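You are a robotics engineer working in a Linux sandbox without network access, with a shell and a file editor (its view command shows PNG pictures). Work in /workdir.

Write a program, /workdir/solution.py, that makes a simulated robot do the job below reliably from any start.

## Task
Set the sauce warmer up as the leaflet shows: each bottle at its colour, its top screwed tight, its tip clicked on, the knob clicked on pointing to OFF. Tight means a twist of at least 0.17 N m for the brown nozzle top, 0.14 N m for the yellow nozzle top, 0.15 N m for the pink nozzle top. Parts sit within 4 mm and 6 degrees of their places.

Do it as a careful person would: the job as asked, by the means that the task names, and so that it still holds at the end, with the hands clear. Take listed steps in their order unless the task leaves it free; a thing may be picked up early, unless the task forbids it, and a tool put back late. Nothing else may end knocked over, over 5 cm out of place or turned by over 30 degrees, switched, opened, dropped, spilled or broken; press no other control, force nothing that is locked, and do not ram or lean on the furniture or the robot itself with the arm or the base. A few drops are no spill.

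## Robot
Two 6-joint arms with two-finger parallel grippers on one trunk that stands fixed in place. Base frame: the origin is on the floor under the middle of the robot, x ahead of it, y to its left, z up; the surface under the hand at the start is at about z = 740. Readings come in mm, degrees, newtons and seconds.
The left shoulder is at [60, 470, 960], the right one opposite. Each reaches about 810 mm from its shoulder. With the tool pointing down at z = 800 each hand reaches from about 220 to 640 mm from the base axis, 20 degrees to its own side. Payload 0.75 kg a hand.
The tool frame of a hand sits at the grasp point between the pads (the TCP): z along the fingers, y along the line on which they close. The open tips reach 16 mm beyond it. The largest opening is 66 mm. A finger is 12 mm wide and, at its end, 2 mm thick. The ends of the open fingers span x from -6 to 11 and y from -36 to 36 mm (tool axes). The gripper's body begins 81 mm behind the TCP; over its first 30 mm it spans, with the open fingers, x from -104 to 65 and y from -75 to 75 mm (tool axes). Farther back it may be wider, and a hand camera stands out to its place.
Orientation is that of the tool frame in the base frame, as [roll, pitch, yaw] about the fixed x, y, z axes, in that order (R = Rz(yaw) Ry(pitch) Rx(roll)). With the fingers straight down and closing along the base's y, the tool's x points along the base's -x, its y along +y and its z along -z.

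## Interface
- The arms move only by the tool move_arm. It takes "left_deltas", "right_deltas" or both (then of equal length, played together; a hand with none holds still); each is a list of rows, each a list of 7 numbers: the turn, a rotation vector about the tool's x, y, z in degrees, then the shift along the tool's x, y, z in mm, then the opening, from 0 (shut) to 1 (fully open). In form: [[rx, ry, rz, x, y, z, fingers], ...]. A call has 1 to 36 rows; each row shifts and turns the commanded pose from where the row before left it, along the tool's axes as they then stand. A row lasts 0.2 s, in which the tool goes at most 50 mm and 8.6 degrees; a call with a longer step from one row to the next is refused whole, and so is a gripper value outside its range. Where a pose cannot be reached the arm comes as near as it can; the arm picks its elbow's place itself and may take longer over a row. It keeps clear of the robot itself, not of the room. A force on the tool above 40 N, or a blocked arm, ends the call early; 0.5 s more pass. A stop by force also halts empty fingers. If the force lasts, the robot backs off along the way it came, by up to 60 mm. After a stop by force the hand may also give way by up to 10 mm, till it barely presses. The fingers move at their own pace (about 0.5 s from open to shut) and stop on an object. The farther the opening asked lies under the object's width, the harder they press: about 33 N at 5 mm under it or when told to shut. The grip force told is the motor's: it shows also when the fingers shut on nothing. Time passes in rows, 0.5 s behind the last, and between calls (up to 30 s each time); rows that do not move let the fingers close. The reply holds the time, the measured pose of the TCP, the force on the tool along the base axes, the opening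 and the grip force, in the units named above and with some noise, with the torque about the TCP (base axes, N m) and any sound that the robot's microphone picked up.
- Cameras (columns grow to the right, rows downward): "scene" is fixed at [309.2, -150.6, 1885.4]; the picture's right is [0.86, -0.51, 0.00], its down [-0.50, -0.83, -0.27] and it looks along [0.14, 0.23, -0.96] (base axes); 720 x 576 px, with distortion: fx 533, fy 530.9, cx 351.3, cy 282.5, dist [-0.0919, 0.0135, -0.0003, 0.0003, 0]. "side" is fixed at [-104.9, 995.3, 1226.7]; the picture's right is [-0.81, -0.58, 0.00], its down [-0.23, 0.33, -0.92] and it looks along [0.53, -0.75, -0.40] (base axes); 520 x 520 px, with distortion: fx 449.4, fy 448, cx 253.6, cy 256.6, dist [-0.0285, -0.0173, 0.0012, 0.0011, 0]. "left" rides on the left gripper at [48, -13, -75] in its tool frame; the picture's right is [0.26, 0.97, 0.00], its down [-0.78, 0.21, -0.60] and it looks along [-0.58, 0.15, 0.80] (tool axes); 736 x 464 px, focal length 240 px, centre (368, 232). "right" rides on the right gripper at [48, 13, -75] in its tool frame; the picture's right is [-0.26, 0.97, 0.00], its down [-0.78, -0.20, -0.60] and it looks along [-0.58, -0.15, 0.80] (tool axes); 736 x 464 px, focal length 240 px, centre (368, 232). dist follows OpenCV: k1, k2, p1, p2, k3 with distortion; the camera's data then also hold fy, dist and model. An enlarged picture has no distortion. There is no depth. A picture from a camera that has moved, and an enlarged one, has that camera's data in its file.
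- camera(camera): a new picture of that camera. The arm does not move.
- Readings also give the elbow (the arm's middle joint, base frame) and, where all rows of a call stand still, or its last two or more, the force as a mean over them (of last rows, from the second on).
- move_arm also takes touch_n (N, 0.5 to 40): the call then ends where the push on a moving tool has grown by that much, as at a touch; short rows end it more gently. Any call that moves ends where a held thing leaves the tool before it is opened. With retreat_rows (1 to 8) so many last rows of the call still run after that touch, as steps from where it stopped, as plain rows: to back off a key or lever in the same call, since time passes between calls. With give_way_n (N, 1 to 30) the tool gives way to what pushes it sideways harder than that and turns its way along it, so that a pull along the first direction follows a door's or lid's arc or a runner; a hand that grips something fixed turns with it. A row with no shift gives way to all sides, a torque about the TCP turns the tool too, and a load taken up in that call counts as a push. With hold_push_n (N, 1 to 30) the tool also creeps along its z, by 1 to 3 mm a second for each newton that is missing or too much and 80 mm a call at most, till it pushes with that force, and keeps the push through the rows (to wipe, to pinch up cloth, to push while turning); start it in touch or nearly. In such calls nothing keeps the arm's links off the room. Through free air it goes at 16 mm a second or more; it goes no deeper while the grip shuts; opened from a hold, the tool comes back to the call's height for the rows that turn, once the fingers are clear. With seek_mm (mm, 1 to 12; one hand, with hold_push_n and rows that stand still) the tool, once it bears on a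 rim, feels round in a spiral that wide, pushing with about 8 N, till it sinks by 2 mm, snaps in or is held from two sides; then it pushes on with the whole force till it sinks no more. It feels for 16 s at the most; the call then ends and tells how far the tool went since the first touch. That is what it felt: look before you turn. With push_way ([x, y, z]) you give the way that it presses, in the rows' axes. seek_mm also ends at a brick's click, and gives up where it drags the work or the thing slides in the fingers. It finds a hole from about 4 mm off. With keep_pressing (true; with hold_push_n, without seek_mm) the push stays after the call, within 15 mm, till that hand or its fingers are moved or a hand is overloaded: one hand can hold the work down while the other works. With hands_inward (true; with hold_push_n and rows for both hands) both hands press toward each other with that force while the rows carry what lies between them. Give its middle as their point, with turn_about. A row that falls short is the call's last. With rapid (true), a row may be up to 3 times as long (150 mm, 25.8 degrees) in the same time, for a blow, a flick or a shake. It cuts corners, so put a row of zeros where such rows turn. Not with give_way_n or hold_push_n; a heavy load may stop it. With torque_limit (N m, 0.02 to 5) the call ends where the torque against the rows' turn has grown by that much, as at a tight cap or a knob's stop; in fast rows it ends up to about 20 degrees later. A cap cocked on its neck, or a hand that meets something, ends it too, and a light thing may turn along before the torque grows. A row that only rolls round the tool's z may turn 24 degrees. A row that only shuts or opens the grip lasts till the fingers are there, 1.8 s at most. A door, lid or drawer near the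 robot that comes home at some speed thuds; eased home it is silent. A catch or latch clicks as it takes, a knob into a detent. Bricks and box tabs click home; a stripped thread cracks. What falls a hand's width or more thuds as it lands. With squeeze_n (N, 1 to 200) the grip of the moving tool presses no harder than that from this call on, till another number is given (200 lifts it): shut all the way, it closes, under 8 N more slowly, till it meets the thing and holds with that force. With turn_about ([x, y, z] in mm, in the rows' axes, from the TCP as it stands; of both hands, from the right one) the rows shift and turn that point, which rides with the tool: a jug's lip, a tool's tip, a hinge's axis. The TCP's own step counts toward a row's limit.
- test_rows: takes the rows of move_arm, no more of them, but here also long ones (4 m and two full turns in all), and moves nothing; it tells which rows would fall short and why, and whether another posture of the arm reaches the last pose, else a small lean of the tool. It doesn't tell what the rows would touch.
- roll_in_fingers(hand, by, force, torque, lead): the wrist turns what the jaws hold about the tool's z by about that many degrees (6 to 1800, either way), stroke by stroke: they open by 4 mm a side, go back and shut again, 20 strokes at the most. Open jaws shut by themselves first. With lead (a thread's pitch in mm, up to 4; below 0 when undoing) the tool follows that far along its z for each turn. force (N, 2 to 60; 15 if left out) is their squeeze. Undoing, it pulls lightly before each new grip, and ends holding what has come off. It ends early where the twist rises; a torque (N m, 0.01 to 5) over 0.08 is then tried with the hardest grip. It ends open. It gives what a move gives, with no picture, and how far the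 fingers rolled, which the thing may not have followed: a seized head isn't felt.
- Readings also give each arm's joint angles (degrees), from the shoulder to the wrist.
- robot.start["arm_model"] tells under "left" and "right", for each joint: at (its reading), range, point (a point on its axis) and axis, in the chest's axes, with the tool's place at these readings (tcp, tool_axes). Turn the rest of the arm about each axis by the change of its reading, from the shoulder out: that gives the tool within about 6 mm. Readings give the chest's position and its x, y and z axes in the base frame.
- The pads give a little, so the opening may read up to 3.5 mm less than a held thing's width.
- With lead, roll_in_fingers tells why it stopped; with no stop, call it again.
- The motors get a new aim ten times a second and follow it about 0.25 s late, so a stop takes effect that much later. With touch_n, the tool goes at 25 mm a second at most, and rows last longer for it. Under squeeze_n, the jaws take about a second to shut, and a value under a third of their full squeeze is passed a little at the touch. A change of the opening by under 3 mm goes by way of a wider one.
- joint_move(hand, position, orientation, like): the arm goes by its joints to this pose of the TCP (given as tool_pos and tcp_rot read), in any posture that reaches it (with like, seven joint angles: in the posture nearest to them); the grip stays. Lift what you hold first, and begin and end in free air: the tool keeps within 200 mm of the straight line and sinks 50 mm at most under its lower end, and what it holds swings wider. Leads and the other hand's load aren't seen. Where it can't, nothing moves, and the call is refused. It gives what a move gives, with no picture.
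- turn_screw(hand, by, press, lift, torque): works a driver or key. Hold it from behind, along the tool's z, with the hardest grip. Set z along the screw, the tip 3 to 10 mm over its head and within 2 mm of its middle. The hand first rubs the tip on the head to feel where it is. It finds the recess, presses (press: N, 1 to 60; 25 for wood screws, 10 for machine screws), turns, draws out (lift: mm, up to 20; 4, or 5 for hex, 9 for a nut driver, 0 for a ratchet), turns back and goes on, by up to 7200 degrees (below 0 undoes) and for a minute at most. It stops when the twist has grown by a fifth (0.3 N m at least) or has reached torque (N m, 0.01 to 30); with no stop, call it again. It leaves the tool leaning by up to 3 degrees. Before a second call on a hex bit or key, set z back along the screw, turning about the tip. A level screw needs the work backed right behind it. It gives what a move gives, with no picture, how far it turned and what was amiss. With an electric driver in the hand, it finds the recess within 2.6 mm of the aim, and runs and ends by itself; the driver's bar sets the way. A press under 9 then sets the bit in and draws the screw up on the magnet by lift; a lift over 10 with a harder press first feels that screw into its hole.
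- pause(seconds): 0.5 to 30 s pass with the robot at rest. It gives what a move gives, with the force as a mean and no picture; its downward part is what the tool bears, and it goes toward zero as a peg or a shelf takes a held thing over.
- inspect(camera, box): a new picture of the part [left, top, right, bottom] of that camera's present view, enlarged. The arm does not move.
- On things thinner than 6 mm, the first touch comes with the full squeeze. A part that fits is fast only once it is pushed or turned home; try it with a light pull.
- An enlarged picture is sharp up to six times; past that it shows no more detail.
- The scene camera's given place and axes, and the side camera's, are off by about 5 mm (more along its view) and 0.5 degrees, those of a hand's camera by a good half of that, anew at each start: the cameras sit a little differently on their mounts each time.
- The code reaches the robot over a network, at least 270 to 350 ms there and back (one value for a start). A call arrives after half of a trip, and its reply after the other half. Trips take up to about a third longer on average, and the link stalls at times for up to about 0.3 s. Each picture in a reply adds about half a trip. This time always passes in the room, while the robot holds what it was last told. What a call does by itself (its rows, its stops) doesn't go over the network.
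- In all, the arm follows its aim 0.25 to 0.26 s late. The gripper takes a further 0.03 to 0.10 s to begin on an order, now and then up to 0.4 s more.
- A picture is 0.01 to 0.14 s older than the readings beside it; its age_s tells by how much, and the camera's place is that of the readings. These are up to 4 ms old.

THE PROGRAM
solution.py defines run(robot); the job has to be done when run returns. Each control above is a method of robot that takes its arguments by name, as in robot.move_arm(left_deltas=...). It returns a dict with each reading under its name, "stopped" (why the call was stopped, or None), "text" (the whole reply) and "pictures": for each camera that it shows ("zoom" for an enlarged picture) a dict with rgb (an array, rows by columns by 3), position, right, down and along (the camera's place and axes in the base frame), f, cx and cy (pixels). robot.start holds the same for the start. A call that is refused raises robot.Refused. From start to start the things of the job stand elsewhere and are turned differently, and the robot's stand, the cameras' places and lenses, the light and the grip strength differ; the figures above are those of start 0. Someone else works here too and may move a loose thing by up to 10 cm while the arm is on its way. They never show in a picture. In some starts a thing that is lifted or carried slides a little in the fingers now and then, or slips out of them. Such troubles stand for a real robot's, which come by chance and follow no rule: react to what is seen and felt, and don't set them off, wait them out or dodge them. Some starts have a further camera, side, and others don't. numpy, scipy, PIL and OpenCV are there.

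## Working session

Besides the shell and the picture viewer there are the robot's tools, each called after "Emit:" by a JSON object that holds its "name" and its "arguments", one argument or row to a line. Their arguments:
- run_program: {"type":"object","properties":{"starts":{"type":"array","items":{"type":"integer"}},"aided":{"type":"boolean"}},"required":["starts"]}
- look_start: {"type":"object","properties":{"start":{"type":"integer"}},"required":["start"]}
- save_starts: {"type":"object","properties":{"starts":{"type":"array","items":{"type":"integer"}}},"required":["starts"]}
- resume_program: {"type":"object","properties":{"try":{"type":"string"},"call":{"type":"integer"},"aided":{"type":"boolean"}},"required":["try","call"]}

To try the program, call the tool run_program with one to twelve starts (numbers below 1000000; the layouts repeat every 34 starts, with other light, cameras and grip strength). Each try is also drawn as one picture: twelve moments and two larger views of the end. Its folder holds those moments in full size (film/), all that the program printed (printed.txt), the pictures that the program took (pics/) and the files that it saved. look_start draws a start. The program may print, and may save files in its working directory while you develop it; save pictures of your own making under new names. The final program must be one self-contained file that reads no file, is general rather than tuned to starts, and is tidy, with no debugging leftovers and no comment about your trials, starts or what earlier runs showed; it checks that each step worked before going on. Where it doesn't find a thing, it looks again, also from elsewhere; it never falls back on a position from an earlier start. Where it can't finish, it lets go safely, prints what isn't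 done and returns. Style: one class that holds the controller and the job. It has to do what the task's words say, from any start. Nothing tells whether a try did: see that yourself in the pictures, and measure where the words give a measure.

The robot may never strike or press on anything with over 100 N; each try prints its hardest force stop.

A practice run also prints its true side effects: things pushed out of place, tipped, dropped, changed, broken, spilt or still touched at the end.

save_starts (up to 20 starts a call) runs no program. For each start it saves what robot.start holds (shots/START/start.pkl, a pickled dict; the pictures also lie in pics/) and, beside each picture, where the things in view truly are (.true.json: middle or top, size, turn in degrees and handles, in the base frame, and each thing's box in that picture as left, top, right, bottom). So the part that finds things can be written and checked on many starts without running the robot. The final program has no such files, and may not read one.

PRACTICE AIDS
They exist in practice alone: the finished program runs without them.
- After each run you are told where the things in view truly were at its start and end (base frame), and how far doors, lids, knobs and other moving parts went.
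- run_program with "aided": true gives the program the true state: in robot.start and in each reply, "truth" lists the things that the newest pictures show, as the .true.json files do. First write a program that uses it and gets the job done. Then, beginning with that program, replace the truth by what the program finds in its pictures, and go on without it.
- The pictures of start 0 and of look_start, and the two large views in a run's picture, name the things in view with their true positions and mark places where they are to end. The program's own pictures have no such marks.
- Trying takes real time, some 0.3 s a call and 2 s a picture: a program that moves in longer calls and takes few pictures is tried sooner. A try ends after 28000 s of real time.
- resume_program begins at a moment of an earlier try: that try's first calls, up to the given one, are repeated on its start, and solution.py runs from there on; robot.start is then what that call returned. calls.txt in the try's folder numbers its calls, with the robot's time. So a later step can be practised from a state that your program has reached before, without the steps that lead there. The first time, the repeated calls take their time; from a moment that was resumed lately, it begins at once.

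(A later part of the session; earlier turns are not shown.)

```bash
cd /workdir && cat src/g_hand.py
```

```text
from f_look import *  #DEV
class SauceWarmerJob(SauceWarmerJob):  #DEV

    # ------------------------------------------------------------------ measuring from close by
    def sight(self, hand, name, near, reach=4.0, lean=0.5, rise=1.5, around=None):
        """Fits a part near a pose, in a close view. Gives how well it fits, and where."""
        body = shape_of(name)
        if around is None:
            around = apply(near, body.corners + 2 * reach * np.sign(body.corners))
        view = self.look(hand, around)
        eye, blockers = self.eye(view), self.blockers(view, name)
        turn = reach / body.radius if body.period else 1e-3
        spread = np.diag([lean * DEG, lean * DEG, turn, reach, reach, rise])
        yaws = np.arange(4) * 45 * DEG if name == "knob" else [0]
        fit = max((fit_part(view, name, inv(eye) @ near @ pose(rotation=rot_z(yaw)), spread, blockers)
                   for yaw in yaws), key=lambda f: f.support)
        self.shown(view, name, fit, inv(eye) @ near, spread, blockers)  #DEV
        T = eye @ (pointing(view, fit.pose) if name == "knob" else fit.pose)
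        self.trace("measure", name, fit.support, fit.share, T, (T - near)[:3, 3], "OTHER COLOUR" * int(other_colour(view, name, fit.pose)))  #DEV
        return fit.support * (fit.share > 0.08 and not other_colour(view, name, fit.pose)), T

    def measure(self, hand, name, *spread, around=None):
        """The pose of a part near where it is thought to be, or None if it isn't there."""
        support, T = self.sight(hand, name, self.where[name], *spread, around=around)
        return T if support > 0.42 else None

    def measure_held(self, hand):
        """Finds anew how the part lies in the fingers, where it can only slide and swivel. Tells
        whether it was seen there."""
        name, grip = self.held[hand]
        body = shape_of(name)
        view = self.look(hand, apply(self.tool(hand) @ grip, body.corners + 8 * np.sign(body.corners)))
        moves = np.array([step_to(grip, nudged(np.eye(4), step, PADS) @ grip, body.middle) * 1e3
                          for step in np.eye(6) / 1e3]).T
        fit, bar = None, -1.0
        for slide, across, swivel in ((1.5, 0.5, 0), (7, 1.5, 0), (7, 0.5, 18), (7, 0.5, -18)):
            spread = moves * np.r_[np.radians([1.5, slide, 3 if name == "knob" else 0.5]), slide, across, slide]
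            near = nudged(inv(self.mount(hand)), np.eye(6)[1] * swivel * DEG, PADS) @ grip
            other = fit_part(view, name, near, spread, self.own_fingers(view))
            if other.support > bar:
                fit, bar = other, other.support + (0.12 if fit is None else 0.05)
            if fit.support > (0.72 if slide < 7 else 0.55):
                break
        self.shown(view, name + " held", fit, inv(self.mount(hand)) @ grip, spread, self.own_fingers(view))  #DEV
        change = inv(grip) @ self.mount(hand) @ fit.pose  #DEV
        self.trace("held", name, fit.support, fit.share, apply(self.mount(hand) @ fit.pose @ inv(grip), PADS) - PADS, grip[:3, :3] @ rotvec(change[:3, :3]) / DEG, self.opening(hand))  #DEV
        if fit.support > 0.4:
            self.held[hand] = (name, self.mount(hand) @ fit.pose)
        return fit.support > 0.4

    def check_held(self, hand):
        if not self.measure_held(hand):
            raise RuntimeError(f"the {self.held[hand][0]} isn't seen in the {hand} hand")

    def spot(self, name, views, area, last, least):
        """Notes where the views show a part, if they do so with more than the least score."""
        self.keep(name, views, area, last)  #DEV
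        score, T = self.search(name, views, area)
        if name != "housing" and (last is not None or T is not None):
            other, fallen = self.search_fallen(name, views, area, T if last is None else last)
            if other > score + 0.03 and (T is None or np.abs(fallen - T)[:3, 3].max() > 6 or fallen[2, 2] < 0.9):
                score, T = other, fallen
        if score > least:
            self.where[name] = T
            self.fallen.pop(name, None)
        return score > least

    def find(self, name, hand=None):
        """Looks for a part again: round its last place, then everywhere."""
        last = self.fallen.get(name, self.where.get(name))
        if last is not None:
            middle = np.r_[apply(last, shape_of(name).middle)[:2], TABLE]
            hand = hand or nearest_hand(middle)
            self.jaws[hand], views = FULL_OPENING, []
            for swing in (-70, 0, 70):
                lowest = 1020 if name in self.fallen or shape_of(name).bound > 40 else 900
                self.travel(hand, self.vantage(hand, middle, 190, swing * DEG, lowest, 50))
                views.append(self.look(hand))
            if self.spot(name, views, area_round(middle), last, 0.36):
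                return
        for shift in ((0, 0, 0), (-45, 0, -25)):
            views = self.tour("right", shift) + self.tour("left", shift)
            self.travel("left", PARK["left"])
            if self.spot(name, views + [self.look("scene")], TABLE_AREA, last, 0.27):
                return
        raise RuntimeError(f"the {name} is nowhere to be seen")

    # ------------------------------------------------------------------ choosing grips
    def stance_cost(self, hand, T, opening, ignore, where=None, depth=0.0):
        """How awkward a pose of the tool is, which may lie at some depth in a seat: over CRAMPED
        where it has hardly room, infinite where it has none or is out of reach."""
        q, above = self.reach(hand, T, 20), self.reach(hand, shifted(T, max(depth + 6, 18) * UP), 12)
        if q is None or above is None:
            return np.inf
        balls = self.arm_balls(hand, q, opening)
        thick = balls[balls[:, 3] > 9]
        gap = min(self.clearance(balls, ignore, where), np.min(thick[:, 2] - thick[:, 3]) - TABLE)
        if gap < -1.5 or np.min(balls[:, 2] - balls[:, 3]) < TABLE - 1.5:
            return np.inf
        bends = (np.array([q[2], above[2]]) - UPPER_BEND) / DEG
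        stretch = max(0, 42 - bends[0]) / 12 + bool(depth) * max(0, 34 - bends[1]) / 3
        return ((12 / gap if gap > 2 else CRAMPED + 12 - 3 * gap) + stretch + 15 * abs(T[2, 1])
                + (q[5] / 2) ** 2 + (q[3] / 1.5) ** 2)

    def stances(self, name, T, where=None, depth=0.0):
        """For a part at a pose: a function that gives what each spin of a hand's grip costs."""
        @functools.cache
        def costs(hand, number):
            grip = GRIPS[kind_of(name)][number]
            return np.array([self.stance_cost(hand, T @ P, grip.opening, gripped_with(name), where, depth)
                             for P in grip.poses])
        costs.pose = T
        return costs

    def seat(self, name, where=None):
        """Where a part belongs, upright under the mouth of what holds it."""
        _, at, depth = SEATS[kind_of(name)]
        holder = (where or self.where)[holder_of(name)]
        hole = HOLE_PITCH * self.holes[colour_of(name)] if kind_of(name) == "bottle" else 0
        return pose(apply(holder, np.add(at, (hole, 0, depth))) - depth * UP, rot_z(yaw_of(holder)))

    def outlook(self, name):
        """The poses of all things when it is this part's turn, and of those still loose as well."""
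        where = dict(self.where)
        if self.home is not None:
            where["aside housing"], where["housing"] = where["housing"], self.home
        for other in PARTS[:PARTS.index(name)]:
            if other not in self.fitted:
                if other in where:
                    where["loose " + other] = where[other]
                where[other] = self.seat(other, where)
        return where

    def seat_stances(self, name, where=None):
        return self.stances(name, self.seat(name, where), where, SEATS[kind_of(name)][2])

    def effort(self, name, where=None):
        """How hard it is to take a part from where it stands."""
        stances = self.stances(name, self.where[name], where)
        return self.plan(name, stances, stances).cost

    @staticmethod
    def plan(name, start, goal, hands=HANDS):
        """The best hand and grip to take a part from one pose to another (both given by stances)."""
        period = shape_of(name).period
        best = SimpleNamespace(cost=np.inf, final=False)
        for (number, grip), hand in itertools.product(enumerate(GRIPS[kind_of(name)]), hands):
            if grip.cost + start(hand, number).min() >= best.cost:
                continue
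            costs = grip.cost + np.add.outer(start(hand, number), goal(hand, number))
            if period:
                costs[np.abs(wrap(np.subtract.outer(grip.spins, grip.spins), period)) > 0.01] = np.inf
            i, j = np.unravel_index(costs.argmin(), costs.shape)
            if costs[i, j] < best.cost:
                best = SimpleNamespace(cost=costs[i, j], hand=hand, grip=grip, take=grip.poses[i],
                                       goal=goal.pose @ grip.poses[j] @ inv(grip.poses[i]), final=False)
        return best

    def free_spots(self, name, hands, yaws, count, avoid=None):
        """Poses on the table, at up to `count` places handy for these hands, with room for a part
        turned by one of the yaws and for the hand round it."""
        body, (low, high), where = shape_of(name), self.table, self.outlook(name)
        stretch = round(np.subtract(*body.corners[:, :2].max(0)))
        radius = body.radius - stretch
        balls = np.c_[[-stretch, stretch, 0, 0, 0], np.zeros(5), [10, 10, 10, 50, 110], [radius + 10] * 3 + [40, 60]]

        @functools.cache
        def room(x, y, yaw):
            middles = apply(pose([x, y, TABLE], rot_z(yaw)), balls[:, :3])
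            inside = np.all((low + radius - 1 < middles[:, :2]) & (middles[:, :2] < high - radius))
            return self.clearance(np.c_[middles, balls[:, 3]], (name,), where) if inside else 0

        spots = grid(np.arange(low[0] + radius, 680, 20), np.arange(-400, 660, 20))
        far = np.max([np.abs(np.linalg.norm(spots - SHOULDER[hand][:2], axis=1) - 400) for hand in hands], axis=0)
        spots, far = spots[far < 260], far[far < 260]
        rooms = np.array([[room(*spot, yaw if stretch else 0) for yaw in yaws] for spot in spots])
        costs = np.where(rooms.max(1) > 4, np.maximum(far, 125) - 2 * np.minimum(rooms.max(1), 35), np.inf)
        if avoid is not None:
            costs[np.linalg.norm(spots - avoid[:2], axis=1) < 200] = np.inf
        found = []
        for _ in range(count):
            best = costs.argmin()
            if costs[best] < np.inf:
                found += [pose([*spots[best], TABLE], rot_z(yaw)) for yaw in yaws[rooms[best] > 4]]
                costs[np.linalg.norm(spots - spots[best], axis=1) < 50] = np.inf
        return found

    def plan_relay(self, name, start, goal, avoid=None):
        """The best way to a free spot from which the part can go on to its goal."""
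        yaws = np.arange(0, shape_of(name).period or 0.1, 30 * DEG)
        best = SimpleNamespace(cost=np.inf, final=False)
        takers, givers = ([hand for hand in HANDS if self.plan(name, end, end, [hand]).cost < np.inf]
                          for end in (start, goal))
        for first, second in itertools.product(takers, givers):
            for spot in self.free_spots(name, (first, second), yaws, 3, avoid):
                between = self.stances(name, spot, self.outlook(name))
                plan = self.plan(name, start, between, [first])
                if plan.cost < best.cost:
                    plan.cost += self.plan(name, between, goal, [second]).cost
                    best = min(best, plan, key=lambda p: p.cost)
        return best

    def plan_tumble(self, name, start):
        """For a small part that lies so that no hand can stand it up at once: the best way to lay
        it down more nearly upright, or at least pointing at a shoulder."""
        body, best = shape_of(name), SimpleNamespace(cost=np.inf, final=False)
        roll = rot_z(math.atan2(start.pose[2, 1], -start.pose[2, 0]))
        for hand, tilt in itertools.product(HANDS, (ASLANT[kind_of(name)],) + LYING[kind_of(name)][1:]):
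            R = rot_y(tilt * DEG) @ roll
            lying = pose([-R[0] @ body.middle, 0, -np.min(body.corners @ R[2])], R)
            for spot in self.free_spots(name, [hand], np.arange(8) * 45 * DEG, 1):
                plan = self.plan(name, start, self.stances(name, spot @ lying), [hand])
                plan.cost += tilt + 15 * spot[:3, 0] @ unit(spot[:3, 3] - SHOULDER[hand]) * (tilt > 45)
                best = min(best, plan, key=lambda p: p.cost)
        return best

    # ------------------------------------------------------------------ taking and setting down
    def hover(self, hand, name, T):
        """The tool's pose T, lifted clear of a part."""
        return self.raised(hand, T, apply(self.where[name], shape_of(name).corners)[:, 2].max() + 48)

    def grasp(self, name, plan):
        """Grips a part as planned. Gives False, with empty fingers, if it stands elsewhere."""
        hand, body = plan.hand, shape_of(name)
        self.jaws[hand] = FULL_OPENING
        self.travel(hand, self.hover(hand, name, self.where[name] @ plan.take))
        before, seen = self.where[name], self.measure(hand, name)
        if seen is None:
            self.missed.append((name, before[:3, 3]))
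            self.find(name, hand)
            return False
        self.where[name] = pose(seen[:3, 3], before[:3, :3] @ rot_z(yaw_of(inv(before) @ seen)))
        T = self.where[name] @ plan.take
        if (abs(yaw_of(inv(before) @ seen)) > 20 * DEG
                or self.stance_cost(hand, T, plan.grip.opening, gripped_with(name)) > plan.cost + 20):
            return False
        self.jaws[hand] = plan.grip.opening
        above = shifted(T, self.where[name][:3, 2] * (25, 25, 0)) if name == "pan" else T
        above = self.raised(hand, above, max(T[2, 3] + 18, seen[2, 3] + min(body.height, 26) + 10))
        self.glide(hand, above)
        self.settle(hand, above, 2.0, 5.0)
        self.glide(hand, T, 6, learn=0.5)
        self.settle(hand, T, 1.3, 2.0, 3)
        self.set_jaws(hand, 0)
        self.trace("shut", self.opening(hand), self.reading[hand + "_gripper_force"], (self.tool(hand) - T)[:3, 3])  #DEV
        self.held[hand] = (name, pose((inv(self.tool(hand)) @ T)[:3, 3] * (1, 0, 1)) @ inv(plan.take))
        del self.where[name]
        if abs(self.opening(hand) + 1 - plan.grip.width) > 4:
            self.let_go(hand, plan.grip.opening)
            return False
        return True

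    def pick(self, name, plan):
        if not self.grasp(name, plan):
            return False
        T = self.tool(plan.hand)
        self.glide(plan.hand, self.raised(plan.hand, T, T[2, 3] + 20), 6)
        if self.measure_held(plan.hand):
            return True
        self.glide(plan.hand, T, 4)
        self.let_go(plan.hand, plan.grip.opening)
        self.find(name, plan.hand)
        return False

    def release(self, hand, opening):
        """Ends any push and opens the fingers as they sink a little, lest the part cling to one."""
        self.relax(hand)
        T = self.tool(hand)
        self.glide(hand, shifted(T, -4 * UP), rest=0)
        self.jaws[hand] = min(opening, FULL_OPENING)
        self.glide(hand, shifted(T, -6 * UP), 3)

    def clings(self, hand, name, grip, width):
        """Whether a part that was let go of hangs on one of the open fingers."""
        if shape_of(name).radius > 40 or self.sight(hand, name, self.where[name])[0] > SURE:
            return False
        hanging = [self.tool(hand) @ pose([0, side * (self.opening(hand) - width) / 2, 0]) @ grip
                   for side in (-1, 1)]
        return any(self.sight(hand, name, T, 4, 3, 3)[0] > SURE for T in hanging)

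    def withdraw(self, hand, name, T, width):
        """Lifts the open fingers off a part that they held at T; wipes it off them if it comes along."""
        for _ in range(4):
            self.glide(hand, self.raised(hand, T, T[2, 3] + 18), 6)
            if not self.clings(hand, name, inv(T) @ self.where[name], width):
                break
            self.trace("CLINGS", name)  #DEV
            self.glide(hand, shifted(T, -7 * UP), 4)
        self.glide(hand, self.hover(hand, name, T))
        self.jaws[hand] = FULL_OPENING

    def let_go(self, hand, opening):
        name, grip = self.held.pop(hand)
        T, width = self.tool(hand), self.opening(hand)
        self.where[name] = T @ grip
        self.release(hand, opening)
        self.withdraw(hand, name, T, width)

    def set_down(self, hand, spot, opening):
        """Puts the held part on the table."""
        name = self.held[hand][0]
        self.travel(hand, shifted(spot, 22 * UP) @ inv(self.held[hand][1]), 30)
        self.measure_held(hand)
        T = spot @ inv(self.held[hand][1])
        self.glide(hand, shifted(T, 8 * UP), 5)
        self.settle(hand, shifted(T, 8 * UP), 3, 4)
        self.glide(hand, shifted(T, -3 * UP), 3)
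        self.trace("set down", (self.tool(hand) - T)[:3, 3])  #DEV
        self.let_go(hand, opening)
        rest = spot if spot[2, 2] < 0.7 else pose(TABLE * UP, rot_z(yaw_of(spot)))
        self.where[name] = pose([*self.where[name][:2, 3], rest[2, 3]], rest[:3, :3])

    def put_aside(self, hand):
        """Stands the held part on the free spot that its present grip suits best."""
        name, grip = self.held[hand]
        opening = min(self.opening(hand) + 20, FULL_OPENING)
        spots = self.free_spots(name, [hand], np.arange(24) * 15 * DEG, 5)
        costs = [self.stance_cost(hand, spot @ inv(grip), opening, (name,)) for spot in spots]
        if min(costs, default=np.inf) == np.inf:
            raise RuntimeError(f"there is no room to put the {name} down")
        self.set_down(hand, spots[np.argmin(costs)], opening)

    # ------------------------------------------------------------------ getting at the parts
    def loose(self):
        return [name for name in PARTS if name in self.where and name not in self.fitted]

    def standing(self):
        """The poses of the things that aren't loose parts."""
        return {name: T for name, T in self.where.items() if name not in self.loose()}

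    def move_aside(self, name, avoid=None):
        """Takes a loose part to a free spot, well away from the point `avoid`."""
        for _ in range(4):
            start = self.stances(name, self.where[name])
            plan = self.plan_relay(name, start, self.seat_stances(name, self.outlook(name)), avoid)
            self.trace("aside", name, plan.cost, *([plan.hand, plan.take, plan.goal] if plan.cost < np.inf else []))  #DEV
            if plan.cost > CRAMPED:
                break
            if self.pick(name, plan):
                self.set_down(plan.hand, plan.goal, plan.grip.opening)
                return True
        return False

    def make_room(self, name):
        """Moves aside the loose parts that keep the hands from this one, the nearest first."""
        for _ in range(4):
            free = self.stances(name, self.where[name], self.standing())
            plan = self.plan(name, free, free)
            if self.effort(name) <= plan.cost + 8:
                return
            q = inverse(plan.hand, self.where[name] @ plan.take)
            balls = self.arm_balls(plan.hand, q, plan.grip.opening)
            gaps = sorted((self.clearance(balls, where={other: self.where[other]}), other)
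                          for other in self.loose() if other != name)
            if not any(self.move_aside(other, self.where[name][:3, 3]) for gap, other in gaps if gap < 40):
                return

    def plan_slide(self, trapped):
        """The nearest pose of the warmer that lets a hand at these parts, and what is in its way."""
        best = (np.inf, None, [])
        for shift in sorted(grid(np.arange(-60, 31, 15), np.arange(-120, 31, 10), (0,)), key=np.linalg.norm):
            T = self.where["housing"] @ pose(shift)
            in_way = [name for name in self.loose() if shape_of(name).radius < 30 and distance(
                SHAPES["housing"], apply(inv(T) @ self.where[name], shape_of(name).edges[:, :3])).min() < 8]
            cost = np.linalg.norm(shift) + 50 * len(in_way)
            skin = np.c_[apply(T, level(rectangle(312, 132, (30, 14)), 8)), np.zeros(88)]
            if (cost < best[0] and skin[:, 0].min() > self.table[0][0] - TABLE_MARGIN
                    and self.clearance(skin, ["housing"] + in_way) > 7
                    and all(self.effort(name, {**self.standing(), "housing": T}) < 8.5 for name in trapped)):
                cost += sum(50 * (self.effort(name, {**self.where, "housing": T}) > 12) for name in trapped)
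                best = min(best, (cost, T, in_way), key=lambda option: option[0])
        return best[1:]

    def drag(self, hand, T, lift):
        """Draws the held housing until the tool is at T. The joints give, so the aim goes as far
        beyond T as the tool falls short; pushing outward bears down, which more lift makes up for."""
        aim, beyond = self.tool(hand), T
        lift += 4.5 + 5 * unit((T - aim)[:2, 3]) @ unit(T[:2, 3] - SHOULDER[hand][:2])
        for stage in range(5):
            path = self.straight(hand, aim, beyond, int(np.linalg.norm((beyond - aim)[:3, 3]) / 3) + 1)
            path = [q for q in path if q is not None]
            push = -lift * np.minimum(stage + np.arange(len(path)) / 6, 1)
            if not path or self.follow(hand, path, push=push, since=inverse(hand, aim)):
                return
            miss = (T - self.tool(hand))[:3, 3] * (1, 1, 0)
            self.rep(f"slid {miss}", hand)  #DEV
            if np.linalg.norm(miss) < 4:
                return
            aim, beyond = beyond, shifted(beyond, miss)

    def slide_warmer(self, goal):
        """Slides the empty housing over the table by its wall; tells whether it got to the goal."""
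        corners = SHAPES["housing"].corners
        for lift in (0, -3, 3, -5, 0):
            self.trace("slide", self.where["housing"], goal)  #DEV
            if np.abs(apply(self.where["housing"], corners) - apply(goal, corners)).max() < 15:
                return True
            plan = self.plan("housing", *(self.stances("housing", T) for T in (self.where["housing"], goal)))
            if plan.cost < np.inf and self.grasp("housing", plan):
                self.drag(plan.hand, goal @ plan.take, lift)
                self.let_go(plan.hand, plan.grip.opening)
                self.find_warmer()
        return False

    def trapped(self):
        """The parts that the empty warmer keeps the hands from."""
        return [name for name in self.loose() if not self.fitted and self.where[name][2, 2] > 0.99
                and self.effort(name, self.standing()) > 12 > self.effort(name, {name: None})]

    def clear_ahead(self):
        """Moves aside the parts that the filled warmer would put out of reach. For those that even
        the empty one does, it is slid aside and back."""
        for _ in range(3):
            goal, in_way = self.plan_slide(self.trapped()) if self.trapped() else (None, [])
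            if goal is not None:
                for name in in_way:
                    self.move_aside(name, apply(goal, (60, 0, 0)))
                self.home = self.where["housing"] if self.home is None else self.home
                if not self.slide_warmer(goal):
                    raise RuntimeError("the warmer doesn't slide aside")
            for name in self.loose():
                where = {other: T for other, T in self.outlook(name).items()
                         if not other.startswith("loose") and other not in PARTS[PARTS.index(name):]}
                later = self.effort(name, where)
                if later > 9 and self.effort(name, self.standing()) < later - 3:
                    self.make_room(name)
                    self.move_aside(name)
            if not self.trapped():
                break
        if self.home is not None and not self.slide_warmer(self.home):
            print("Not done: the warmer isn't quite back where it stood.")
        self.home = None

    def fetch(self, name):
        """Takes a part in a grip that serves to fit it, by way of a free spot where that helps."""
        relayed = False
        for _ in range(8):
            if name not in self.where:
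                self.find(name)
            self.make_room(name)
            start, goal = self.stances(name, self.where[name]), self.seat_stances(name)
            plan = self.plan(name, start, goal)
            plan.final = True
            if plan.cost > (30 if relayed else 4.5):
                plan = min(plan, self.plan_relay(name, start, goal), key=lambda p: p.cost - 2 * p.final)
            if plan.cost > 30 and kind_of(name) in ASLANT and self.where[name][2, 2] < 0.7:
                tumble = self.plan_tumble(name, start)
                plan = tumble if tumble.cost < (90 if plan.cost < np.inf else np.inf) else plan
            self.trace("plan", name, plan.cost, *([plan.hand, plan.final, plan.take, plan.goal] if plan.cost < np.inf else []))  #DEV
            if plan.cost == np.inf:
                self.fallen[name] = self.where.pop(name)
                raise RuntimeError(f"no hand can get at the {name} or its place")
            if self.pick(name, plan):
                if plan.final:
                    return plan
                self.set_down(plan.hand, plan.goal, plan.grip.opening)
                relayed = True
        raise RuntimeError(f"the {name} could not be picked up")
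```

```bash
cd /workdir && cat src/h_job.py
```

```text
from g_hand import *  #DEV
class SauceWarmerJob(SauceWarmerJob):  #DEV

    # ------------------------------------------------------------------ putting a part in its place
    def find_warmer(self):
        """Measures the housing with a free hand; what is fitted in it has moved along with it."""
        hand = nearest_hand(self.where["housing"][:3, 3])
        for swing, least in ((-40, 0.6), (30, 0.56), (-10, 0.5), (-40, 0.3)):
            before = self.where["housing"]
            self.jaws[hand] = FULL_OPENING
            self.travel(hand, self.vantage(hand, apply(before, WELL), 170, swing * DEG))
            support, seen = self.sight(hand, "housing", before, 3.0, 0.4, 1.2)
            if support > least:
                self.where["housing"] = seen
            else:
                self.find("housing", hand)
            if np.abs(apply(self.where["housing"], SHAFT) - apply(before, SHAFT)).max() > 3:
                for name in self.fitted:
                    self.where[name] = self.where["housing"] @ inv(before) @ self.where[name]
            if support > least:
                return hand
        raise RuntimeError("the warmer can't be made out")

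    def warmer_has_moved(self):
        """Whether the scene camera shows the housing elsewhere, for when a load hides it from the hand."""
        view, here = self.look("scene"), self.where["housing"]
        shifts = grid(*[np.arange(-108, 109, 4)] * 2, np.arange(-15, 16, 1.5) * DEG)
        poses = inv(self.eye(view)) @ upright(shifts + np.r_[here[:2, 3], yaw_of(here)])
        seen = visible_edges(view, SHAPES["housing"], inv(self.eye(view)) @ here, [])
        scores = []
        for some in np.array_split(poses, 16):
            match, pixels = edge_match(*layer(view, 1, None), some, seen.points, seen.tangents)
            shown = sample(view.free, pixels)
            scores += list(np.sum(match * shown, axis=1) / (shown.sum(1) + 40))
        near = np.linalg.norm(shifts * (1, 1, 150), axis=1) < 10
        self.trace("moved?", max(scores), np.max(scores, where=near, initial=0), np.max(scores, where=~near, initial=0), shifts[np.argmax(scores)])  #DEV
        return max(scores) > np.max(scores, where=near, initial=0) + 0.05

    def look_at_seat(self, hand, name):
        """Measures again what the held part goes into, as far as the hand's camera sees it."""
        holder, depth = holder_of(name), SEATS[kind_of(name)][2]
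        around = apply(self.seat(name), grid((-70, 70), (-70, 70), (depth,))) if name == "knob" else None
        if name in ("pan", "plate"):
            seen = None if self.warmer_has_moved() else self.where[holder]
        else:
            seen = self.measure(hand, holder, 2.5, 0.4, 1.0, around=around)
        if seen is not None:
            self.where[holder] = seen
        elif not self.retrying:
            raise RuntimeError(f"the {holder} isn't where it was")

    def lower(self, hand, q, shifts, **options):
        """Shifts the held part from where joint angles q put it: down by the shoulder alone and
        sideways by the light joints, so that the others' friction doesn't lead it astray."""
        T, axes, points = forward(hand, q, True)
        J = np.cross(axes, (T @ self.held[hand][1])[:3, 3] - points).T
        turns = np.c_[np.linalg.pinv(J * [1, 1, 0, 1, 1, 0])[:, :2], np.eye(6)[1] / J[2, 1]]
        return self.follow(hand, q + np.array(shifts) @ turns.T, **options)

    def foot_height(self, hand):
        """The height of the highest point of the held part's foot."""
        return apply(self.carried(hand), shape_of(self.held[hand][0]).corners * (1, 1, 0))[:, 2].max()

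    def tip_in(self, hand, mouth, end):
        """Sets the pan, which has hardly any play, into the well with a corner of its near (1) or far
        (-1) end first, draws it against the two walls there and levels it. Tells whether it is in."""
        def tool_at(step):
            return nudged(mouth, step * (-y * DEG, x * DEG, 0, x, y, 1), corner) @ inv(self.held[hand][1])

        x, y, _ = np.sign(apply(inv(mouth), SHOULDER[hand])) * (end, 1, 0)
        corner, width = SHAPES["pan"].corners.max(0) * (x, y, 0), self.opening(hand)
        self.glide(hand, tool_at(CORNER_FIRST[0]), 5, learn=0.5)
        self.settle(hand, tool_at(CORNER_FIRST[0]), 1.5, 2.0)
        for steps in (CORNER_FIRST[1:3], CORNER_FIRST[3:]):
            for step in steps:
                self.glide(hand, tool_at(step), 2.5)
                self.rep(f"tip in {apply(inv(mouth) @ self.carried(hand), corner) - corner}", hand)  #DEV
            self.measure_held(hand)
            mouth = mouth @ pose((apply(inv(mouth) @ self.carried(hand), corner) - corner) * (1, 0, 0))
        pried_open = self.opening(hand) > width + 1
        return not pried_open and self.foot_height(hand) < mouth[2, 3] - 4

    def circle_in(self, hand, mouth):
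        """Sets the held part on a mouth and circles on the rim until it sinks. Tells whether it did."""
        above = shifted(mouth, 4 * UP) @ inv(self.held[hand][1])
        self.glide(hand, above, 5, learn=0.5)
        self.settle(hand, above, 0.7, 2.5)
        q, start = self.joints(hand), self.foot_height(hand)
        self.ways[hand][:] = 0
        self.heard = ""
        stopped = self.lower(hand, q, np.outer(np.arange(1, 6) / 5, (mouth[2, 3] - 7 - start) * UP))
        for circles in (*SPIRAL, None):
            self.measure_held(hand)
            self.rep(f"sunk {mouth[2, 3] - self.foot_height(hand):.1f} off {(self.carried(hand) - self.seat(self.held[hand][0]))[:2, 3]}", hand)  #DEV
            if self.foot_height(hand) < mouth[2, 3] - 3.8 or "snap" in self.heard:
                return True
            if stopped or circles is None:
                return False
            stopped = self.lower(hand, q, circles + (self.foot_height(hand) - 6 - start) * UP, rest=0)

    def press_home(self, hand, name, goal):
        """Takes a part that has entered its seat all the way down; tells whether it got there."""
        placed = self.carried(hand)
        q, left = self.joints(hand), placed[2, 3] - goal[2, 3]
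        if kind_of(name) in ("tip", "knob"):
            for push in (3, 8, 13, 18):
                if "snap" in self.heard or self.lower(hand, q, [-left * UP] * 2, push=(push - 2.5, push)):
                    break
                self.rep(f"click {push} {(self.carried(hand) - goal)[:3, 3]}", hand)  #DEV
            return "snap" in self.heard
        if left > 10:
            T = pose([*placed[:2, 3], goal[2, 3] - 4], goal[:3, :3])
            self.glide(hand, T @ inv(self.held[hand][1]), 5)
        else:
            self.lower(hand, q, [-left * UP], push=4)
        self.rep(f"home {(self.carried(hand) - goal)[:3, 3]}", hand)  #DEV
        return self.carried(hand)[2, 3] < goal[2, 3] + 8

    def has_caught(self, hand, name):
        """Whether a top, lifted a little, brings its bottle along: then it had entered after all."""
        bottle = holder_of(name)
        hanging = pose(self.carried(hand)[:3, 3] - SEATS["top"][1])
        return self.sight(hand, bottle, hanging, 2.5)[0] > self.sight(hand, bottle, self.where[bottle], 2.5)[0]

    def insert(self, hand, name, spin):
        """Lowers the held part into its seat, turned by `spin`, and presses it home."""
        kind = kind_of(name)
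        for trial in range(2 if name == "pan" else len(TRIALS)):
            self.check_held(hand)
            self.look_at_seat(hand, name)
            goal = self.seat(name) @ spin
            mouth = shifted(goal, SEATS[kind][2] * UP)
            if name == "pan":
                entered = self.tip_in(hand, mouth, (-1) ** trial)
                self.trace("tipped", entered, mouth[2, 3] - self.foot_height(hand))  #DEV
            else:
                entered = self.circle_in(hand, shifted(mouth, TRIALS[trial]))
            if entered and self.press_home(hand, name, goal):
                return
            self.relax(hand)
            self.glide(hand, shifted(self.tool(hand), 20 * UP), 4)
            if kind == "top" and self.has_caught(hand, name):
                self.glide(hand, goal @ inv(self.held[hand][1]), 3)
                return
            T = mouth @ inv(self.held[hand][1])
            self.glide(hand, self.raised(hand, T, T[2, 3] + 4 + LOOK_GAP[kind]))
        raise RuntimeError(f"the {name} doesn't go in")

    def sits(self, hand, name, goal, swings=(None, -50, 40)):
        """Looks, from several sides if need be, whether a part sits at its goal; notes where it is."""
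        body = shape_of(name)
        top, proud = body.height * UP, min(0.56 * SEATS[kind_of(name)][2], 8)
        self.where[name] = goal
        self.set_jaws(hand, FULL_OPENING)
        for swing in swings:
            if swing is not None:
                self.travel(hand, self.vantage(hand, apply(goal, top), 60, swing * DEG))
            support, seen = self.sight(hand, name, goal, 2.5, 1.5, 2.0)
            if support > SURE:
                off = apply(seen, body.corners) - apply(goal, body.corners)
                self.trace("seated", name, off.mean(0), off[:, 2].max(), yaw_of(inv(goal) @ seen) / DEG)  #DEV
                if (np.linalg.norm(off.mean(0)[:2]) < 7 and off[:, 2].max() < proud
                        and abs(yaw_of(inv(goal) @ seen)) < 5 * DEG):
                    shift = np.clip(apply(seen, top) - apply(goal, top), (-7, -7, -1), (7, 7, 1))
                    self.where[name] = pose(goal[:3, 3] + shift, rot_z(yaw_of(seen)))
                    return True
        return False

    def lose_bottle(self, stack):
        """Notes that a bottle is gone from its hole, with what was fitted on it."""
        self.fallen[stack[0]] = self.where[stack[0]]
        for name in stack:
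            self.fitted.remove(name)
            self.turned.pop(name, None)
            del self.where[name]
        raise RuntimeError(f"the {stack[0]} isn't in its hole")

    def stand_up(self, hand, colour):
        """Looks whether a bottle has stuck aslant in its hole; if so, draws it upright and tells so."""
        stack = [name for name in PARTS if name in self.fitted and colour_of(name) == colour]
        heights = {part: (self.where[part] - self.where[stack[0]])[2, 3] * UP for part in stack}
        name = stack[:2][-1]
        crown = shape_of(name).height * UP
        self.jaws[hand] = FULL_OPENING
        self.travel(hand, self.vantage(hand, apply(self.seat(stack[0]), heights[name] + crown), 70))
        plate = self.measure(hand, "plate", 2.5, 0.4, 1.0)
        upright = self.seat(stack[0], None if plate is None else {"plate": plate})
        goal, support, seen = shifted(upright, heights[name]), 0.0, None
        for lean in LEANS:
            if support < 0.65:
                near = nudged(upright, np.r_[lean, 0, 0, 0], 80 * UP) @ pose(heights[name])
                support, seen = max((support, seen), self.sight(hand, name, near, 5, 2, 2),
                                    key=lambda pair: pair[0])
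        self.trace("lean", name, (apply(seen, crown) - apply(goal, crown))[:2] if support else "")  #DEV
        if support < SURE and not self.sits(hand, stack[0], upright):
            self.lose_bottle(stack)
        if support < SURE or np.linalg.norm((apply(seen, crown) - apply(goal, crown))[:2]) < 6:
            return False
        for part in stack:
            self.where[part] = seen @ pose(heights[part] - heights[name])
        plan = self.plan(name, self.stances(name, seen), self.stances(name, goal, {name: goal}))
        if plan.cost < np.inf and self.grasp(name, plan):
            T = shifted(goal, 2 * UP) @ plan.take
            self.glide(plan.hand, T, 3)
            self.settle(plan.hand, T, 1.3, 2.0, 3)
            self.let_go(plan.hand, plan.grip.opening)
        for part in stack:
            self.where[part] = shifted(upright, heights[part])
        return True

    def check_seated(self, hand, name, **options):
        """Where a part doesn't sit right, notes how it lies so that it is fitted anew. A top that
        lies on its neck may stay, since screwing draws it straight."""
        for _ in range(3):
            goal = self.seat(name)
            if self.sits(hand, name, goal, **options):
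                return
            if colour_of(name) not in COLOURS or not self.stand_up(hand, colour_of(name)):
                break
        self.where[name] = shifted(goal, min(SEATS[kind_of(name)][2], 12) / 2 * UP)
        support, seen = self.sight(hand, name, self.where[name], 6, 5, 5)
        if support > SURE and name in self.turned:
            self.where[name] = goal
            return
        self.fitted.remove(name)
        self.turned.pop(name, None)
        self.where[name] = seen
        if support < SURE:
            self.fallen[name] = self.where.pop(name)
        raise RuntimeError(f"the {name} doesn't sit in its place")

    def stays(self, name, T):
        """Whether a bottle or top at this pose is so near its place that it mustn't be lifted off."""
        off = apply(T, shape_of(name).middle) - apply(self.seat(name), shape_of(name).middle)
        return kind_of(name) in ("bottle", "top") and np.linalg.norm(off) < 13

    def place(self, name):
        """Fetches a part and puts it in its place."""
        kind, hand = kind_of(name), nearest_hand(self.seat(name)[:3, 3])
        if name not in self.where:
            self.find(name)
        if not self.stays(name, self.where[name]):
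            plan = self.fetch(name)
            hand, T = plan.hand, plan.goal @ inv(self.held[plan.hand][1])
            self.travel(hand, self.raised(hand, T, T[2, 3] + SEATS[kind][2] + LOOK_GAP[kind]), 30)
            self.insert(hand, name, inv(self.seat(name)) @ plan.goal)
        self.fitted.append(name)
        if kind == "top":
            self.turned[name] = 0.0
        if hand in self.held:
            self.let_go(hand, self.opening(hand) + 15)
        self.check_seated(hand, name)

    # ------------------------------------------------------------------ screwing
    def plan_stroke(self, name, angles, hands=HANDS):
        """A clockwise stroke on a top, through as many of the angles and with as little tilt as may
        be: its hand and that hand's poses in the top's frame."""
        best = SimpleNamespace(worth=0)
        for grip, hand in itertools.product(GRIPS["top"], hands):
            out = self.where[name][:3, 3] - SHOULDER[hand]
            headings = math.atan2(out[1], out[0]) - yaw_of(self.where[name]) - angles
            poses = [pose(rotation=rot_z(heading)) @ grip.poses[0] @ pose(PADS * (1, 0, 0))
                     for heading in headings]
            clear = [self.stance_cost(hand, self.where[name] @ P, grip.opening, gripped_with(name))
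                     < CRAMPED and self.reach(hand, self.where[name] @ P, 25) is not None for P in poses]
            for good, run in itertools.groupby(zip(clear, poses), lambda pair: pair[0]):
                run = [P for _, P in run]
                worth = good * (len(run) - 3) / (1 + 2 * grip.cost)
                if worth > best.worth:
                    best = SimpleNamespace(worth=worth, hand=hand, poses=run, step=angles[1] - angles[0],
                                           short=angles is SHORT_STROKE, slip=0.15 + grip.cost / 15,
                                           gives=[])
        if not best.worth:
            raise RuntimeError(f"no hand can turn the {name}")
        return best

    def pinch(self, hand, name, T):
        """Shuts the fingers, which stand round a top, with the tool at T."""
        self.glide(hand, T, 9, learn=0.5)
        self.settle(hand, T, 1.3, 1.5, 3)
        self.set_jaws(hand, 0)
        if abs(self.opening(hand) + 1 - GRIPS["top"][0].width) > 3:
            raise RuntimeError(f"the fingers missed the {name}")

    def turn(self, name, stroke, twist, push, aside=0.0):
        """One stroke on a top, pressing on it, until a twist is met. Notes how far the top gave way,
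        and tells why the stroke stopped."""
        def sunk(rows):
            shares = np.minimum((self.turned[name] + stroke.step * np.array([0, rows])) / THREAD_TURN, 1)
            return shifted(self.where[name], THREAD_DEPTH * (shares[0] - shares[1]) * UP)

        hand, poses = stroke.hand, stroke.poses
        self.pinch(hand, name, self.where[name] @ poses[0])
        path = np.array([inverse(hand, sunk(k) @ P) for k, P in enumerate(poses)])
        path = self.joints(hand) + (path - path[0]) * ([1, 0, 0, 1, 0, 1] if stroke.short else 1)
        self.ways[hand][1:3] = 1
        stopped = self.follow(hand, path[[0] * 8], rest=0, aside=aside,
                              push=push * np.linspace(0.1, 1, 8) ** 0.7)
        self.rep("pressed", hand)  #DEV
        stopped = stopped or self.follow(hand, path[1:], rest=0, aside=aside, push=push, since=path[0],
                                         torque_limit=twist)
        reached = int(np.argmin(np.abs(path[:, 5] - self.joints(hand)[5])))
        self.where[name] = sunk(reached)
        self.turned[name] += reached * stroke.step
        stroke.gives.append((self.tool(hand) - self.where[name] @ poses[reached])[:3, 3] * (1, 1, 0))
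        self.rep(f"turned {self.turned[name] / DEG:.0f} push {push:.0f} {(self.tool(hand) - self.where[name] @ poses[reached])[:3, 3]}", hand)  #DEV
        self.release(hand, STROKE_OPENING)
        lifted = shifted(self.where[name], 2 * UP)
        self.follow(hand, [inverse(hand, lifted @ P) for P in poses[reached::-1]])
        self.thread(name)  #DEV
        return stopped or ""

    def centre(self, name, stroke):
        """Draws a top, and all that was pushed to and fro with it, to the middle of their play."""
        self.where[name] = shifted(self.where[name], np.clip(np.mean(stroke.gives[-2:], axis=0), -4, 4))
        T = self.where[name] @ stroke.poses[0]
        self.pinch(stroke.hand, name, T)
        self.settle(stroke.hand, T, 0.8, 2.0, 2)
        self.rep(f"centred {np.mean(stroke.gives[-2:], axis=0)} {(self.tool(stroke.hand) - T)[:3, 3]}", stroke.hand)  #DEV
        self.release(stroke.hand, STROKE_OPENING)
        self.withdraw(stroke.hand, name, T, GRIPS["top"][0].width)
        self.thread(name)  #DEV

    def screw(self, name):
        """Runs a top down its thread in long strokes. Then tightens it in short ones, pressing its
        bottle down and against the side of its hole so that it doesn't turn along, until more than
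        the twist asked for has been met three times."""
        long = self.plan_stroke(name, LONG_STROKE)
        hand, tight = long.hand, TIGHT[colour_of(name)]
        short = self.plan_stroke(name, SHORT_STROKE, [hand])
        self.trace("stroke", hand, len(long.poses), len(short.poses), long.poses[0], short.poses[0])  #DEV
        self.thread(name)  #DEV
        self.jaws[hand] = FULL_OPENING
        self.travel(hand, self.hover(hand, name, self.where[name] @ short.poses[0]))
        self.sits(hand, name, self.where[name], [None])
        self.jaws[hand] = STROKE_OPENING
        self.travel(hand, self.hover(hand, name, self.where[name] @ long.poses[0]))
        for _ in range(20):
            if self.turned[name] < THREAD_TURN * (1 + long.slip):
                self.turn(name, long, tight + 0.08, 5.0)
        push, met = 11.0, 0
        for attempt in range(16):
            if attempt in (4, 6, 8, 10) and not met:
                self.turn(name, long, tight + 0.08, 8.0)
            twist = tight + np.interp(attempt, (4, 10), (0.08, 0.03))
            stopped = self.turn(name, short, twist, push, -0.73 * (-1) ** attempt)
            met += "torque" in stopped
            push += 0 if "torque" in stopped else -1.5 if stopped else 0.5
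            if met == 3:
                break
        self.centre(name, short)
        if met < 3 or not self.sits(hand, name, shifted(self.seat(name), -THREAD_DEPTH * UP)):
            self.turned[name] = 0.75 * THREAD_TURN
            self.where[name] = shifted(self.seat(name), -0.75 * THREAD_DEPTH * UP)
            raise RuntimeError(f"the {name} doesn't get tight")
        del self.turned[name]

    # ------------------------------------------------------------------ the job
    def undone(self):
        return [name for name in PARTS if name not in self.fitted or name in self.turned]

    def next_part(self):
        """The next part in the leaflet's order; of those in one step, one that is easy to take."""
        step = [name for name in self.undone() if kind_of(name) == kind_of(self.undone()[0])]
        return next(itertools.chain(self.turned, (name for name in step if name in self.where
                                                  and self.effort(name) < 9), step))

    def assemble(self):
        """Does what is left of the job, and looks over the parts that were clicked on."""
        if not self.holes:
            self.survey()
            self.save("survey")  #DEV
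        for name in list(self.fallen):
            self.find(name)
        hand = self.find_warmer()
        for colour in COLOURS:
            if self.retrying and f"{colour} bottle" in self.fitted:
                self.stand_up(hand, colour)
        while self.undone():
            if len(self.fitted) in (0, 2):
                self.clear_ahead()
            name = self.next_part()
            if name not in self.fitted:
                self.place(name)
                self.save(name)  #DEV
            if name in self.turned:
                self.screw(name)
                self.save("tight " + name)  #DEV
            self.retrying = False
        for colour in COLOURS:
            self.stand_up(hand, colour)
            self.check_seated(hand, f"{colour} tip")
        self.check_seated(hand, "knob", swings=(0, -50, 40))

    def free_hands(self):
        """Ends any push, lifts the hands clear and puts down what they still hold."""
        for hand in HANDS:
            if np.linalg.norm((self.tool(hand) - PARK[hand])[:3, 3]) < 60:
                continue
            self.relax(hand)
            if hand in self.held and not self.measure_held(hand) and self.opening(hand) < 1:
                self.lose(hand)
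            name, grip = self.held.get(hand, (None, None))
            T = self.tool(hand)
            if name is None:
                self.set_jaws(hand, self.opening(hand) + 14)
                self.glide(hand, self.raised(hand, T, T[2, 3] + 50), 8)
            elif name in self.fitted + ["housing"] or self.stays(name, T @ grip):
                self.let_go(hand, self.opening(hand) + 18)
            else:
                self.put_aside(hand)

    def work(self):
        """Does the job, beginning again after a mishap until one step has failed several times."""
        mishaps = []
        while mishaps.count(self.undone()) < 6 and len(mishaps) < 20:
            try:
                if self.retrying:
                    self.free_hands()
                self.assemble()
                break
            except Exception as mishap:
                print(f"Trouble: {mishap}.")
                self.failed()  #DEV
                mishaps.append(self.undone())
                self.retrying, self.missed = True, []
        for _ in range(3):
            try:
                self.free_hands()
                for hand in HANDS:
                    self.travel(hand, PARK[hand])
                break
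            except Exception as mishap:
                print(f"Trouble: {mishap}.")
        for name in self.undone():
            print(f"Not done: the {name} isn't {'tight' if name in self.turned else 'fitted'}.")


def run(robot):
    SauceWarmerJob(robot).work()
```

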